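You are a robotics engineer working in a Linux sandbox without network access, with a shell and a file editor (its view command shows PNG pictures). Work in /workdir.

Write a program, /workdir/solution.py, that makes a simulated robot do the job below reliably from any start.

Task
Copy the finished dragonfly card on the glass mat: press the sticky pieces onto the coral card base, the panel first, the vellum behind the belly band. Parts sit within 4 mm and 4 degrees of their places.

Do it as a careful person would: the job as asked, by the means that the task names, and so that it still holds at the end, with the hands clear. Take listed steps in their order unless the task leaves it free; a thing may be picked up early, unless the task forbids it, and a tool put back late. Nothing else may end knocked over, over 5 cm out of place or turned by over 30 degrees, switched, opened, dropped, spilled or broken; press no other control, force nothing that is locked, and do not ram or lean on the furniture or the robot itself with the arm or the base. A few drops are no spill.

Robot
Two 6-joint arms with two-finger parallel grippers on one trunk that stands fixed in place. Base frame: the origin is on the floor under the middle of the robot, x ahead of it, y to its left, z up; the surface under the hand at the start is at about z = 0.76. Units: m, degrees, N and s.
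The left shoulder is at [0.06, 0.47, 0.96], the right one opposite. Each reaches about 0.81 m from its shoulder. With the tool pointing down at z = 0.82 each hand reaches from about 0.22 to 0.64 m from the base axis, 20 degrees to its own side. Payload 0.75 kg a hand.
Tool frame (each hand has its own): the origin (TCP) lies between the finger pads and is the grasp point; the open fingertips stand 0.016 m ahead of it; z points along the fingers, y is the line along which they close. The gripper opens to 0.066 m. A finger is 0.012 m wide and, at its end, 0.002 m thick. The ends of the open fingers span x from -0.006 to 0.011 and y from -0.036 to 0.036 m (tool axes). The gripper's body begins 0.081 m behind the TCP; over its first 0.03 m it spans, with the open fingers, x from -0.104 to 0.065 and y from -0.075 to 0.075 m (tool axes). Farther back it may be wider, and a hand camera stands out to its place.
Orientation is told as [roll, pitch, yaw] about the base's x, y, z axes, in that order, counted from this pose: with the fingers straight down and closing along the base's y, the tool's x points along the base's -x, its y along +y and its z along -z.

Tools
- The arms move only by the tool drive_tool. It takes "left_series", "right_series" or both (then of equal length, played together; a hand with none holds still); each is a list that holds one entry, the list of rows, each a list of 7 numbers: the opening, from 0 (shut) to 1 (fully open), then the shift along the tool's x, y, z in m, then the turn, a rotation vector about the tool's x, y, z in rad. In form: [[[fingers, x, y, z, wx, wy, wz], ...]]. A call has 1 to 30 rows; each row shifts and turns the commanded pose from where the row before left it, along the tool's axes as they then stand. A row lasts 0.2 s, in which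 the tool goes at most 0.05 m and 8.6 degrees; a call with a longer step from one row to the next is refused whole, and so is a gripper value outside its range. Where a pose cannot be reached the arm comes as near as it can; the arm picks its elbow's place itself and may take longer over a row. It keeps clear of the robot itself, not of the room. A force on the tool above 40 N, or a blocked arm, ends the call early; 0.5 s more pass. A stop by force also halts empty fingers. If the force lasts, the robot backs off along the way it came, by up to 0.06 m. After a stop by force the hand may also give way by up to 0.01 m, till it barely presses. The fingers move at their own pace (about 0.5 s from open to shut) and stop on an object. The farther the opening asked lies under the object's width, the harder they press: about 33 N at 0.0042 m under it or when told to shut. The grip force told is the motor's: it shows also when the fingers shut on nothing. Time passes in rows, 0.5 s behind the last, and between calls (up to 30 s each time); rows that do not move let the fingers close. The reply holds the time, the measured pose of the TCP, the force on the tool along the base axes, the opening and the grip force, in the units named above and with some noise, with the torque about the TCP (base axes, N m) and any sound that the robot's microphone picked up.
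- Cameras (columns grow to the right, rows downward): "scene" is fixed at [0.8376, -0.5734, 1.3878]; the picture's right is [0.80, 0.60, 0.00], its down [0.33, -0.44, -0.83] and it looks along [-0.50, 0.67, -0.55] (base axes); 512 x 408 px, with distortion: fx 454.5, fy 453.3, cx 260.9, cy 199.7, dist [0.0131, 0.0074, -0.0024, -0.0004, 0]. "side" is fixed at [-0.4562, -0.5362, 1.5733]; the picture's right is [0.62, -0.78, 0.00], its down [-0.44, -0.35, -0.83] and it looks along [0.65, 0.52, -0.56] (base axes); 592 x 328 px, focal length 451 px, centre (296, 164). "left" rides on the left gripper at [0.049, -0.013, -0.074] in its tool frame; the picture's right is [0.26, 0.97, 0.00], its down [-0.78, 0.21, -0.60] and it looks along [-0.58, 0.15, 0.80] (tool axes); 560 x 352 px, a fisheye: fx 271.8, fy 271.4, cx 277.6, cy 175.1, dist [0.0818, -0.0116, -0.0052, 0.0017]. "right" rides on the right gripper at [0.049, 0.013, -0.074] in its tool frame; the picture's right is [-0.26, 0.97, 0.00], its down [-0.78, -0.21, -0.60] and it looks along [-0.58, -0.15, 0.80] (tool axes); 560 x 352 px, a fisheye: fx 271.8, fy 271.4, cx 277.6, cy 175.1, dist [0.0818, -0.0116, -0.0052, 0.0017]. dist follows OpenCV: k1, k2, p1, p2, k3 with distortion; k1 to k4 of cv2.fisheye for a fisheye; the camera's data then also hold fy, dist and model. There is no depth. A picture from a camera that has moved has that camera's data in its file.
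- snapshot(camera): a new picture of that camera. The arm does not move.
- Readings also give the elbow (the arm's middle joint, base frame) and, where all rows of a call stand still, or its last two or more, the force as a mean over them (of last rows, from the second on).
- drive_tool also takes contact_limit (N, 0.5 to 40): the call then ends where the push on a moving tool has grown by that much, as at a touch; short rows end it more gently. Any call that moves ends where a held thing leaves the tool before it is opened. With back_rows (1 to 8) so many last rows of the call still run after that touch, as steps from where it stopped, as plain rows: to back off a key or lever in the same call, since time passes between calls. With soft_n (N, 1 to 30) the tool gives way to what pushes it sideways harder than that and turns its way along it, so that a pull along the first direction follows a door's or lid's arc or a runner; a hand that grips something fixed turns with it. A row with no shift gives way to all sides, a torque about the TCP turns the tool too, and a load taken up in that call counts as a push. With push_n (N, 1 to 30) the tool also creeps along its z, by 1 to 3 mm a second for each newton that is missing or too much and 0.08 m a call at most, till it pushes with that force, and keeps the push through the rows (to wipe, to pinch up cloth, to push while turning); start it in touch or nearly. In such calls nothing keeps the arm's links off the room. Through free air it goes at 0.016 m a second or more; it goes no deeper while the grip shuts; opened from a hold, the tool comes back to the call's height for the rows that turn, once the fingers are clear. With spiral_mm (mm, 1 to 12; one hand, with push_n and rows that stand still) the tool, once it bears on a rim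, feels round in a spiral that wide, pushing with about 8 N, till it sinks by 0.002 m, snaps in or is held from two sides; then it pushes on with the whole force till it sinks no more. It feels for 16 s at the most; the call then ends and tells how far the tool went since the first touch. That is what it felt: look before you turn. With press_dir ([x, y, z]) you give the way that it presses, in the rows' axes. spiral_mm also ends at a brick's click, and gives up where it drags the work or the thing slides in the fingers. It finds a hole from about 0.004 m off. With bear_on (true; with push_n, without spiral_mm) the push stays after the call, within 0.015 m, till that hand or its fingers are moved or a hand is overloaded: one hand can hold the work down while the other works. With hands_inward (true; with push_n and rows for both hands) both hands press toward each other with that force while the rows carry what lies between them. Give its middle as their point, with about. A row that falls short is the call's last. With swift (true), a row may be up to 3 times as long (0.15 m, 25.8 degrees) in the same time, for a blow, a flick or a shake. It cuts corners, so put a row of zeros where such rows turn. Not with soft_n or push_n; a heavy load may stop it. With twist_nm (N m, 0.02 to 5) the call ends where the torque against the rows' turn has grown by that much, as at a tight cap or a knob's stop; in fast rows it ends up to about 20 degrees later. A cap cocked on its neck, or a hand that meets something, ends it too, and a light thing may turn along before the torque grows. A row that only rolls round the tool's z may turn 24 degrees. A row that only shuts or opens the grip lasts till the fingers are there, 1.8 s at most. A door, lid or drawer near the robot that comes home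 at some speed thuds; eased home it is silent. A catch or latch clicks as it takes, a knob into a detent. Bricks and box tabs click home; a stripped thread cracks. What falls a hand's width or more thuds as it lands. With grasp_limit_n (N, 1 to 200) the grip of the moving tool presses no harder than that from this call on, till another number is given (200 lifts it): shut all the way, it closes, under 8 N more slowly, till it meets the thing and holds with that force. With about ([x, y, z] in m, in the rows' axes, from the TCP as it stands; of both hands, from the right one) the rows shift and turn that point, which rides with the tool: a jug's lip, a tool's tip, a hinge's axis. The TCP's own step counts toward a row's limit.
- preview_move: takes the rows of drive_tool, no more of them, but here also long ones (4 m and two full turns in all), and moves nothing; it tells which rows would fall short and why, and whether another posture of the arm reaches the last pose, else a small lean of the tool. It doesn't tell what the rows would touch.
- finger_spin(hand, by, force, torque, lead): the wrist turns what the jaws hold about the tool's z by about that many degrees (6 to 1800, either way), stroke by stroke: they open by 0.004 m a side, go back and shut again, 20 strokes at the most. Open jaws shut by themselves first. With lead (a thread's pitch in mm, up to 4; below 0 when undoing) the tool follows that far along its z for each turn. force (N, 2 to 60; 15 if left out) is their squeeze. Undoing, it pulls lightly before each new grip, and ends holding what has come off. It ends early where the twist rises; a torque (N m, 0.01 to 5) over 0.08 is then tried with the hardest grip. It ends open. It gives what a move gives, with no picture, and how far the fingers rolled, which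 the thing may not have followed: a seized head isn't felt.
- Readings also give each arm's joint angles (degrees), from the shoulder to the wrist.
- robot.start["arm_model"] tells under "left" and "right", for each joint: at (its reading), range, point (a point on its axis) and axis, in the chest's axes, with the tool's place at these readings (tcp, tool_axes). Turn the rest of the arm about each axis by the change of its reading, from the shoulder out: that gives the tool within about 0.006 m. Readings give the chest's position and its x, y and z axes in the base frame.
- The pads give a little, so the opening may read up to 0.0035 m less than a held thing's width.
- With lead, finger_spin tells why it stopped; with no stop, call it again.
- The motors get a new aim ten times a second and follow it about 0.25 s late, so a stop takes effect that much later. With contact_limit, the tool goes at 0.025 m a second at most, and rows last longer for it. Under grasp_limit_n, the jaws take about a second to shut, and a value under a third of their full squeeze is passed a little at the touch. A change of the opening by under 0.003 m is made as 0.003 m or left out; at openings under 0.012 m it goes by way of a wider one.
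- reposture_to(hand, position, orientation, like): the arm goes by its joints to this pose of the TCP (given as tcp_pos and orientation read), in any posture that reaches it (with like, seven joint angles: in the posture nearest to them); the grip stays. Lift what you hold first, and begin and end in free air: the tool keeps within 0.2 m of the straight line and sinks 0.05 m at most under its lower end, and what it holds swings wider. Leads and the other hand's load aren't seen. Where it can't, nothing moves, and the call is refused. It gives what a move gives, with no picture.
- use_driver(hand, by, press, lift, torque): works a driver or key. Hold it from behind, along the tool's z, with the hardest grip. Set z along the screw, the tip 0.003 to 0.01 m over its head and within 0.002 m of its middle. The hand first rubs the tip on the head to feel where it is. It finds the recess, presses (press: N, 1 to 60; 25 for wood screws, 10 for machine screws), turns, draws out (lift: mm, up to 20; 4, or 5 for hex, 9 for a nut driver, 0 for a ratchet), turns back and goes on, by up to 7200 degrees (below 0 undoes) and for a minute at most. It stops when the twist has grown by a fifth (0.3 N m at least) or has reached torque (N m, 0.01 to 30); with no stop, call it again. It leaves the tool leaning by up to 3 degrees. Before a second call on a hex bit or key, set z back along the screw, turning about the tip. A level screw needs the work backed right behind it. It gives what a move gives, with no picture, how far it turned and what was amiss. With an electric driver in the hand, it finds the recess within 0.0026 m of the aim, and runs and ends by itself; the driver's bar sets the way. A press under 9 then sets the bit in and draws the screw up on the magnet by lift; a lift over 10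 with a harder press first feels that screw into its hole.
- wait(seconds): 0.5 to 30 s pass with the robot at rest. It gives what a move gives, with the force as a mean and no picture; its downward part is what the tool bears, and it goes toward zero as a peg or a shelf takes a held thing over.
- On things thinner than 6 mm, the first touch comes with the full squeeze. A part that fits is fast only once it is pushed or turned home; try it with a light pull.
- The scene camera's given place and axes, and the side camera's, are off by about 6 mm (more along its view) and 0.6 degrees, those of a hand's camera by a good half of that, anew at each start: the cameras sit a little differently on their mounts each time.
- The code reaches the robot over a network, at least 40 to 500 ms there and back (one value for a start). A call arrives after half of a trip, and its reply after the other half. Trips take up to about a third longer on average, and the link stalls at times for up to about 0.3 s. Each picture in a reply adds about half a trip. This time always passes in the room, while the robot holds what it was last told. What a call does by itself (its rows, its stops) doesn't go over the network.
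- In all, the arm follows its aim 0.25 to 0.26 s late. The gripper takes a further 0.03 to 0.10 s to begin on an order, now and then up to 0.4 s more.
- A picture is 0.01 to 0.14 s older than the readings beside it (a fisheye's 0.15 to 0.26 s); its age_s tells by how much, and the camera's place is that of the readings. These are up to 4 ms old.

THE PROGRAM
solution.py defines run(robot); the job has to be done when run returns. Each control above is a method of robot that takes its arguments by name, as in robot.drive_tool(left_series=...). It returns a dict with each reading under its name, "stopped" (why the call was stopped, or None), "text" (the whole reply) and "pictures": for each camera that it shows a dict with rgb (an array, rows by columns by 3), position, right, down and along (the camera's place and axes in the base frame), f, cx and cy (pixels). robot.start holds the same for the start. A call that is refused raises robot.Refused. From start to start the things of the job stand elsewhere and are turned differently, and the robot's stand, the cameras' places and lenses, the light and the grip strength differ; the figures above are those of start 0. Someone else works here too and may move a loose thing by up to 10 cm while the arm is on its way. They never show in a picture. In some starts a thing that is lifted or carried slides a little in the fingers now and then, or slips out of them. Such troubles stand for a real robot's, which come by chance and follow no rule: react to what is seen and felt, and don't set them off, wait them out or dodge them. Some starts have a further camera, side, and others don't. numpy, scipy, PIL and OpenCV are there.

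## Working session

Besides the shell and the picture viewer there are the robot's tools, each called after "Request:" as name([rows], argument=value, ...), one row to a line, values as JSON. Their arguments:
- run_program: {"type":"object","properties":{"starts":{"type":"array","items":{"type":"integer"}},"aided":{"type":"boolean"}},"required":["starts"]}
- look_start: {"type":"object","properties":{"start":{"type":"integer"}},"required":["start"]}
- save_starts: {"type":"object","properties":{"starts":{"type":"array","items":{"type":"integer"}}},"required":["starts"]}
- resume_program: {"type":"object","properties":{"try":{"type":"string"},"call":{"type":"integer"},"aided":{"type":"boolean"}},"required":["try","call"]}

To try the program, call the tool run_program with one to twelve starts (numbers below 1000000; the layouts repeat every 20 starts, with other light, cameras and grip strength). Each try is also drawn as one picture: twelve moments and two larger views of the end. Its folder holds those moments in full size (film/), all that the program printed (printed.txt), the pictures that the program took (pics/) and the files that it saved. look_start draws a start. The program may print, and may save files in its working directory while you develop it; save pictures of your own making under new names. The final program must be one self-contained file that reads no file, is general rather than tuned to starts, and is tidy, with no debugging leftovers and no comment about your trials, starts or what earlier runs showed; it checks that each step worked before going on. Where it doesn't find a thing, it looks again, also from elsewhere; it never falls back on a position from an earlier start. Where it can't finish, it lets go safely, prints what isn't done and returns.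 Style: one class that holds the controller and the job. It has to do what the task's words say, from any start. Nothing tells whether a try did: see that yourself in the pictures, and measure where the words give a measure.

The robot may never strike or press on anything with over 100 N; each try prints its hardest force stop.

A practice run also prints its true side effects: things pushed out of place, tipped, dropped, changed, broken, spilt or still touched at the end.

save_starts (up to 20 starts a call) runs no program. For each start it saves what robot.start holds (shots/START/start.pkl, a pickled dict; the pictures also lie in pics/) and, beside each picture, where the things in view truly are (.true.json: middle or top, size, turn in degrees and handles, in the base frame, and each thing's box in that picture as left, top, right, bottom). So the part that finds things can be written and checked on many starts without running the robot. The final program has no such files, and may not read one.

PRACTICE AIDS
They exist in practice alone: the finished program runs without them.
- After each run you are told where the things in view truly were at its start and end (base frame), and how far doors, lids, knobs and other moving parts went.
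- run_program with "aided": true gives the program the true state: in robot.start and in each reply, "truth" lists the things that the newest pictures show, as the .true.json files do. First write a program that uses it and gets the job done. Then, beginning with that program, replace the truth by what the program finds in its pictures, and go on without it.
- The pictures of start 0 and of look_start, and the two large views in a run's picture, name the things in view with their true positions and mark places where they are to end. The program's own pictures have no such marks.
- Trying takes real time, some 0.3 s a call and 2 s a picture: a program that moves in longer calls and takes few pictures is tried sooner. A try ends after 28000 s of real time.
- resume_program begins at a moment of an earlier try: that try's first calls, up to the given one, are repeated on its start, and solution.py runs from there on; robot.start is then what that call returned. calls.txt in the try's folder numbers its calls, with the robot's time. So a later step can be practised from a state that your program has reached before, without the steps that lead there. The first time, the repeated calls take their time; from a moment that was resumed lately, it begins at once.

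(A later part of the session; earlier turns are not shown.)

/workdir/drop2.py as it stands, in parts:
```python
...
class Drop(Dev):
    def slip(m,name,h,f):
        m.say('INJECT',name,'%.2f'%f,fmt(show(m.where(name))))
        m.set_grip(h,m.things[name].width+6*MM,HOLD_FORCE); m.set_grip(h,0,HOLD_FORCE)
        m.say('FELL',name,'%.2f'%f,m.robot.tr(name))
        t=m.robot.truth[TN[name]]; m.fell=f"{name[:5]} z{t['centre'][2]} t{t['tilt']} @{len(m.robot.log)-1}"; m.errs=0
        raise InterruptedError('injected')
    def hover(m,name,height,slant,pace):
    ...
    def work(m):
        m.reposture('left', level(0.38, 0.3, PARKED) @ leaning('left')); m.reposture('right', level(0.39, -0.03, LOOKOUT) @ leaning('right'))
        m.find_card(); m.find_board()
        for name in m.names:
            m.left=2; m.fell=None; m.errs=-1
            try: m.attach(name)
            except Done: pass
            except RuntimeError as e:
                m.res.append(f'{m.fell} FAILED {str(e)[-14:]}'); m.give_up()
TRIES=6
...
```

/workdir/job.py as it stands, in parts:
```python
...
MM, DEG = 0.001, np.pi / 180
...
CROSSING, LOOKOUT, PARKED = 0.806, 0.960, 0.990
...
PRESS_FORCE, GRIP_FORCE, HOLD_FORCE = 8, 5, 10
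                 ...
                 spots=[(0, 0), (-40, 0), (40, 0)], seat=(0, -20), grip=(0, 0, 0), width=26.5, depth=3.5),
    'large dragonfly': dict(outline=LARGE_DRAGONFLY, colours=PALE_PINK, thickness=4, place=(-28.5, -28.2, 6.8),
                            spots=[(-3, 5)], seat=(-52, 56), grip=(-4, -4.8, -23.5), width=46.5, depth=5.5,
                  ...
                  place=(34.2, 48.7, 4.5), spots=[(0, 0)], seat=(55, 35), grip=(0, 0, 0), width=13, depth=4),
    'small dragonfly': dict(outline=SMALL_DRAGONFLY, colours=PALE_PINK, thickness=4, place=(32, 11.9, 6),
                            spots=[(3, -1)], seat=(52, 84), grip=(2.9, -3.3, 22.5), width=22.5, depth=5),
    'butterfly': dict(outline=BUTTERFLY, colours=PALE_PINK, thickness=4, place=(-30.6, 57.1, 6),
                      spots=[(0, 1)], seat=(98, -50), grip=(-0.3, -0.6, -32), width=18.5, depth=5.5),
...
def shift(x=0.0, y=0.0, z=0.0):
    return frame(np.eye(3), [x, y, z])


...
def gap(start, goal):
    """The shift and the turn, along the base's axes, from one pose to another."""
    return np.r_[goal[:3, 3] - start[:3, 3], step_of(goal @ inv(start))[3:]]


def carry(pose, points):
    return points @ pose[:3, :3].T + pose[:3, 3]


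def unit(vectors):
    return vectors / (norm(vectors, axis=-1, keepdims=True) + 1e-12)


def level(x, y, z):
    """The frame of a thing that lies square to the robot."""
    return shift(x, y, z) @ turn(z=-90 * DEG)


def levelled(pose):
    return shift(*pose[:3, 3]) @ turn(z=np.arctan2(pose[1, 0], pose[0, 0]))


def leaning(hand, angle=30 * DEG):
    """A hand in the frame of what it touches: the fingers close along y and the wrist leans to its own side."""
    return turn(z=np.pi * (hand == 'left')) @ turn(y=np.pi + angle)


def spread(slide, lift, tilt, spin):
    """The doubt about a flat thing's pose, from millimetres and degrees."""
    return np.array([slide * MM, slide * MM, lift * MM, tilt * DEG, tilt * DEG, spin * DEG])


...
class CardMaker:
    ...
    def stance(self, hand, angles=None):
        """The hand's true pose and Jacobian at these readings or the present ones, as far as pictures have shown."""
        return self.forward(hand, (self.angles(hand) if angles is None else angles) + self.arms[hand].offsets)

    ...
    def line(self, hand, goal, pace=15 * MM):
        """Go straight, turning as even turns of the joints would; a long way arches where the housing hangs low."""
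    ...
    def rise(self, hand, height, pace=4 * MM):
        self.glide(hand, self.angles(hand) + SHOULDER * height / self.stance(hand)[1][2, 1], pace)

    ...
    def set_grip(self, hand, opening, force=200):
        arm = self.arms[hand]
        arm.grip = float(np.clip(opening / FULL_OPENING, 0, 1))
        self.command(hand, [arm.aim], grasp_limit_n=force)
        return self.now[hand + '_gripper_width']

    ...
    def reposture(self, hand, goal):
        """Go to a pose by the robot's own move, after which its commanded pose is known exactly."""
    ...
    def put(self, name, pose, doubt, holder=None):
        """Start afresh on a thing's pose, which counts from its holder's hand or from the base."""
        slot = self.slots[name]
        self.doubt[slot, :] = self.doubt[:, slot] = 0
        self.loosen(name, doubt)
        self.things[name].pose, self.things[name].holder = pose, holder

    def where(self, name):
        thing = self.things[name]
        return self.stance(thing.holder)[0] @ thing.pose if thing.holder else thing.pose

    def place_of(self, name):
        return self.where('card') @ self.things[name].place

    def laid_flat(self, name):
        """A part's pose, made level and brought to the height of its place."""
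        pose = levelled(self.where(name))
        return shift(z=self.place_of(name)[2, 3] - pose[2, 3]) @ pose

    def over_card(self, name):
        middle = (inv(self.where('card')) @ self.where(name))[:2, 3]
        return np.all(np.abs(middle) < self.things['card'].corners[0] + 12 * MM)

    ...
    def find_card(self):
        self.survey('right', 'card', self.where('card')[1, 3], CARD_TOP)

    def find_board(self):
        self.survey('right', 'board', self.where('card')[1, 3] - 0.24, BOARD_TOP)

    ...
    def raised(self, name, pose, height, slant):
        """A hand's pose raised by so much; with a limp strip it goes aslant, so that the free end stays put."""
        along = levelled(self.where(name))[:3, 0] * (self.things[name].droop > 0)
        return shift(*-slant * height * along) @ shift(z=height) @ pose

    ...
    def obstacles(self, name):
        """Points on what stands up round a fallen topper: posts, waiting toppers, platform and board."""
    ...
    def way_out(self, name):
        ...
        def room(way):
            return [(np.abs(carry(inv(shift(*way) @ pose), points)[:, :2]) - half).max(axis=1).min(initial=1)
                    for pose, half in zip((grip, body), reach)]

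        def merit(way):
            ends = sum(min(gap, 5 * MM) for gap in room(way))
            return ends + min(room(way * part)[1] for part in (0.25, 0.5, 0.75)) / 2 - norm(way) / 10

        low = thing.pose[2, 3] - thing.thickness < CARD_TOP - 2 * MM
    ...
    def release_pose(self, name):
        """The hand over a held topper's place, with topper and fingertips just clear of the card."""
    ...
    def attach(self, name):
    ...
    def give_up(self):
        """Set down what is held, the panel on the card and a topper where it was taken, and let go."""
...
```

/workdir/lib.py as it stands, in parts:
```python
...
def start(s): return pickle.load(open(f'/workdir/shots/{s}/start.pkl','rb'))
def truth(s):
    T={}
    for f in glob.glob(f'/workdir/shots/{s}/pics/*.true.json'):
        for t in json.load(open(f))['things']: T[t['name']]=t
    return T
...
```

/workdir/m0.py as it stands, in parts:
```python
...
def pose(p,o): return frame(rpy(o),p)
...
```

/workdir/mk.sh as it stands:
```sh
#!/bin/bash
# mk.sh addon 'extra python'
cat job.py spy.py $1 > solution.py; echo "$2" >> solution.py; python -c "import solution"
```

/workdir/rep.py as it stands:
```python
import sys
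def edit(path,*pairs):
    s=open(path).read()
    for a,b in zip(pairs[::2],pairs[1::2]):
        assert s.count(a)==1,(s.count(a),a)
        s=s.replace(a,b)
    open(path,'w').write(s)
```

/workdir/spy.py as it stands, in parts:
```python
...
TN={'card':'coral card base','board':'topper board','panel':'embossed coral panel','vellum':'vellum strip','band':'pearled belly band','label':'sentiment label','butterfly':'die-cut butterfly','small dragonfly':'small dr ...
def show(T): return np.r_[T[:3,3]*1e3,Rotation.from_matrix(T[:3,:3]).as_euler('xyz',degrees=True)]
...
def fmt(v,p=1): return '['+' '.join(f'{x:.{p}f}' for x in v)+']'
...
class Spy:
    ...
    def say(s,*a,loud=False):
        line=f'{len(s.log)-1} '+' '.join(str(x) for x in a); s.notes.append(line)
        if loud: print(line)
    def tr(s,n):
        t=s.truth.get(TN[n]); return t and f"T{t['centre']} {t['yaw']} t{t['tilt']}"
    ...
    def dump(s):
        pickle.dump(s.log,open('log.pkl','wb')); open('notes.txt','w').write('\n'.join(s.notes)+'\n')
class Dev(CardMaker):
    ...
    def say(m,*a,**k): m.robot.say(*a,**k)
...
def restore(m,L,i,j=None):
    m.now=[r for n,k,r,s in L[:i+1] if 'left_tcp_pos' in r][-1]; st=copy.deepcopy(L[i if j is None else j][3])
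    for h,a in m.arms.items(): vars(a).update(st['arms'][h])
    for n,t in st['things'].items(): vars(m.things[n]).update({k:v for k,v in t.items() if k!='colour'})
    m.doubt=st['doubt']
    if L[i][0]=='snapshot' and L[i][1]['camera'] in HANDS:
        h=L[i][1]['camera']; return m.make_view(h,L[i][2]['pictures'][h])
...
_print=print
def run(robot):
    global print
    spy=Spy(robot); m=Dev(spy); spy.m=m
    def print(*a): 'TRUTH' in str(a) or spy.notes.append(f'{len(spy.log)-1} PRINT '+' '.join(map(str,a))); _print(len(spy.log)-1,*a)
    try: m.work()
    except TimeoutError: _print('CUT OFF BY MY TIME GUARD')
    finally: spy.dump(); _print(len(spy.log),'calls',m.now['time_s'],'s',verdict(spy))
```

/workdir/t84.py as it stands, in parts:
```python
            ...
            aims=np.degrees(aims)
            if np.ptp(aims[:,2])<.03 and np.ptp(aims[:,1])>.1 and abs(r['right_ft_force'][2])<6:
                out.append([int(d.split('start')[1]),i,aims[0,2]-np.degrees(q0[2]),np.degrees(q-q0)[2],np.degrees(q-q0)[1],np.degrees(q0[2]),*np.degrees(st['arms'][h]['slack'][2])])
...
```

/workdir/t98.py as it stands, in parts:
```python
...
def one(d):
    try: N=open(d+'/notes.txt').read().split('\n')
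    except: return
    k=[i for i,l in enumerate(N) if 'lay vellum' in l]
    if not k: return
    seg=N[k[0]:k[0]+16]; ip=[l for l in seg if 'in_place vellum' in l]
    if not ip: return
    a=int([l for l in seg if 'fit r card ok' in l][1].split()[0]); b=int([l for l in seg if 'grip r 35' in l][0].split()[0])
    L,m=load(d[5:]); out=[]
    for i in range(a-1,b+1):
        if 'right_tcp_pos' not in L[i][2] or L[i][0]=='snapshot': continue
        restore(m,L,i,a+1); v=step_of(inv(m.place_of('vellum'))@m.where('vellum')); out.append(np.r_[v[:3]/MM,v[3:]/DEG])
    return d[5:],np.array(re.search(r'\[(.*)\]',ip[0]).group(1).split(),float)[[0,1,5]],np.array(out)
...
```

View /workdir/v/a.png

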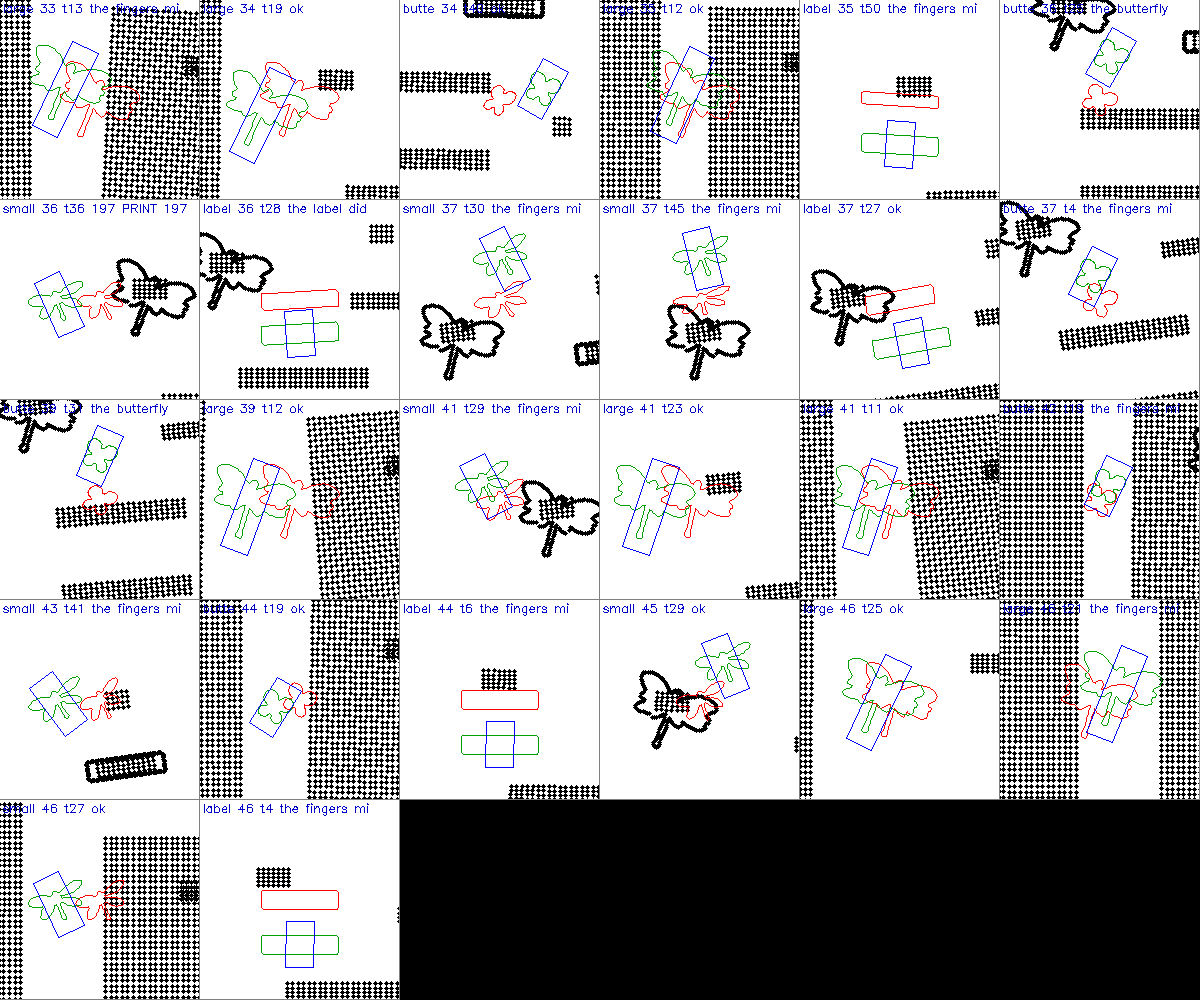

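```bash
cd /workdir && python - <<'EOF'
from rep import edit
edit('job.py',
"""            return ends + min(room(way * part)[1] for part in (0.25, 0.5, 0.75)) / 2 - norm(way) / 10
""",
"""            return ends + min(room(unit(way) * 10 * MM)[1], 0) - norm(way) / 10
""")
EOF
cat > drop3.py <<'EOF'


class Done(Exception): pass
class Drop(Dev):
    def slip(m,name,h,f):
        m.say('INJECT',name,f,fmt(show(m.where(name))))
        m.set_grip(h,m.things[name].width+6*MM,HOLD_FORCE); m.set_grip(h,0,HOLD_FORCE)
        m.say('FELL',name,f,m.robot.tr(name)); m.things[name].shoves=0
        t=m.robot.truth[TN[name]]; m.fell=f"{name[:5]} z{t['centre'][2]} t{t['tilt']} @{len(m.robot.log)-1}"; m.errs=0; m.drags=0
        raise InterruptedError('injected')
    def draw_out(m,name,way):
        m.drags+=1; m.say('DRAW',name,fmt(way/MM),m.robot.tr(name)); t0=np.array(m.robot.truth[TN[name]]['centre'])
        super().draw_out(name,way); m.say('DREW',name,fmt((np.array(m.robot.truth[TN[name]]['centre'])-t0)/MM),m.robot.tr(name))
    def follow(m,h,path,free=True):
        a=m.stance(h)[0]; super().follow(h,path,free)
        if not free and len(path)>8: m.say('  stroke',fmt(gap(a,m.stance(h,path[-1])[0])[:3]/MM),fmt(gap(a,m.stance(h)[0])[:3]/MM),m.now['right_ft_force'])
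    def hover(m,name,height,slant,pace):
        th=m.things[name]
        t=m.robot.truth[TN[name]]; good=t['centre'][2]>.785 and norm(np.subtract(t['centre'],m.where(name)[:3,3]))<.008
        if m.fell: m.res.append(m.fell+(' OK' if good else ' BADHOLD')+'*'*m.errs+'d'*m.drags); m.fell=None
        goal=m.raised(name,m.release_pose(name),height,slant); start=m.stance('right')[0]
        if m.left:
            m.left-=1; seat=m.where('board')@th.seat; end=m.place_of(name); keep=th.pose,th.holder; cur=m.where(name)
            for _ in range(300):
                f=m.rng.uniform(0,.8); p=seat[:3,3]*(1-f)+end[:3,3]*f+np.r_[m.rng.uniform(-.012,.012,2),0]
                th.pose,th.holder=levelled(cur),None; th.pose[:3,3]=p
                pts=m.obstacles(name); pts=pts[pts[:,2]>.77]; d=norm(pts[:,:2]-p[:2],axis=1).min()
                near=norm(carry(th.pose,th.points)[:,None,:2]-pts[None,:,:2],axis=2).min()
                if d>.003 and near<.005 and not m.over_card(name): break
            th.pose,th.holder=keep
            m.line('right',shift(*(p-cur[:3,3])[:2],.806-cur[2,3])@start,pace); m.slip(name,'right','%.2f'%f)
        m.line('right',goal,pace); m.line('right',shift(z=-15*MM-th.droop)@goal,pace)
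        m.put(name,m.laid_flat(name),spread(1.5,.3,.5,1.5)); m.set_grip('right',th.width+8*MM,HOLD_FORCE); m.rise('right',15*MM)
        raise Done
    def recover(m): m.errs+=1; super().recover()
    def work(m):
        m.reposture('left', level(0.38, 0.3, PARKED) @ leaning('left')); m.reposture('right', level(0.39, -0.03, LOOKOUT) @ leaning('right'))
        m.find_card(); m.find_board()
        for name,n in DROPS:
            m.left=n; m.fell=None; m.errs=-1; m.drags=0
            try: m.attach(name)
            except Done: pass
            except RuntimeError as e:
                m.res.append(f'{m.fell} FAILED {str(e)[-14:]}'+'d'*m.drags); m.give_up()
DROPS=[('vellum',0),('band',1),('large dragonfly',1),('label',2),('small dragonfly',2),('butterfly',2)]
def run(robot):
    global print
    spy=Spy(robot); m=Drop(spy); spy.m=m; m.res=[]
    m.rng=np.random.default_rng(int(abs(robot.start['right_tcp_pos'][0]*1e4*7+robot.start['left_tcp_pos'][1]*1e4)))
    def print(*a): spy.notes.append(f'{len(spy.log)-1} PRINT '+' '.join(map(str,a)))
    try: m.work()
    except TimeoutError: _print('CUT OFF BY MY TIME GUARD',m.fell)
    finally: spy.dump(); _print(len(spy.log),'calls',' | '.join(m.res))
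EOF
./mk.sh drop3.py "LIMIT=27*60; TRIES=9"
```

```text
(no output)
```

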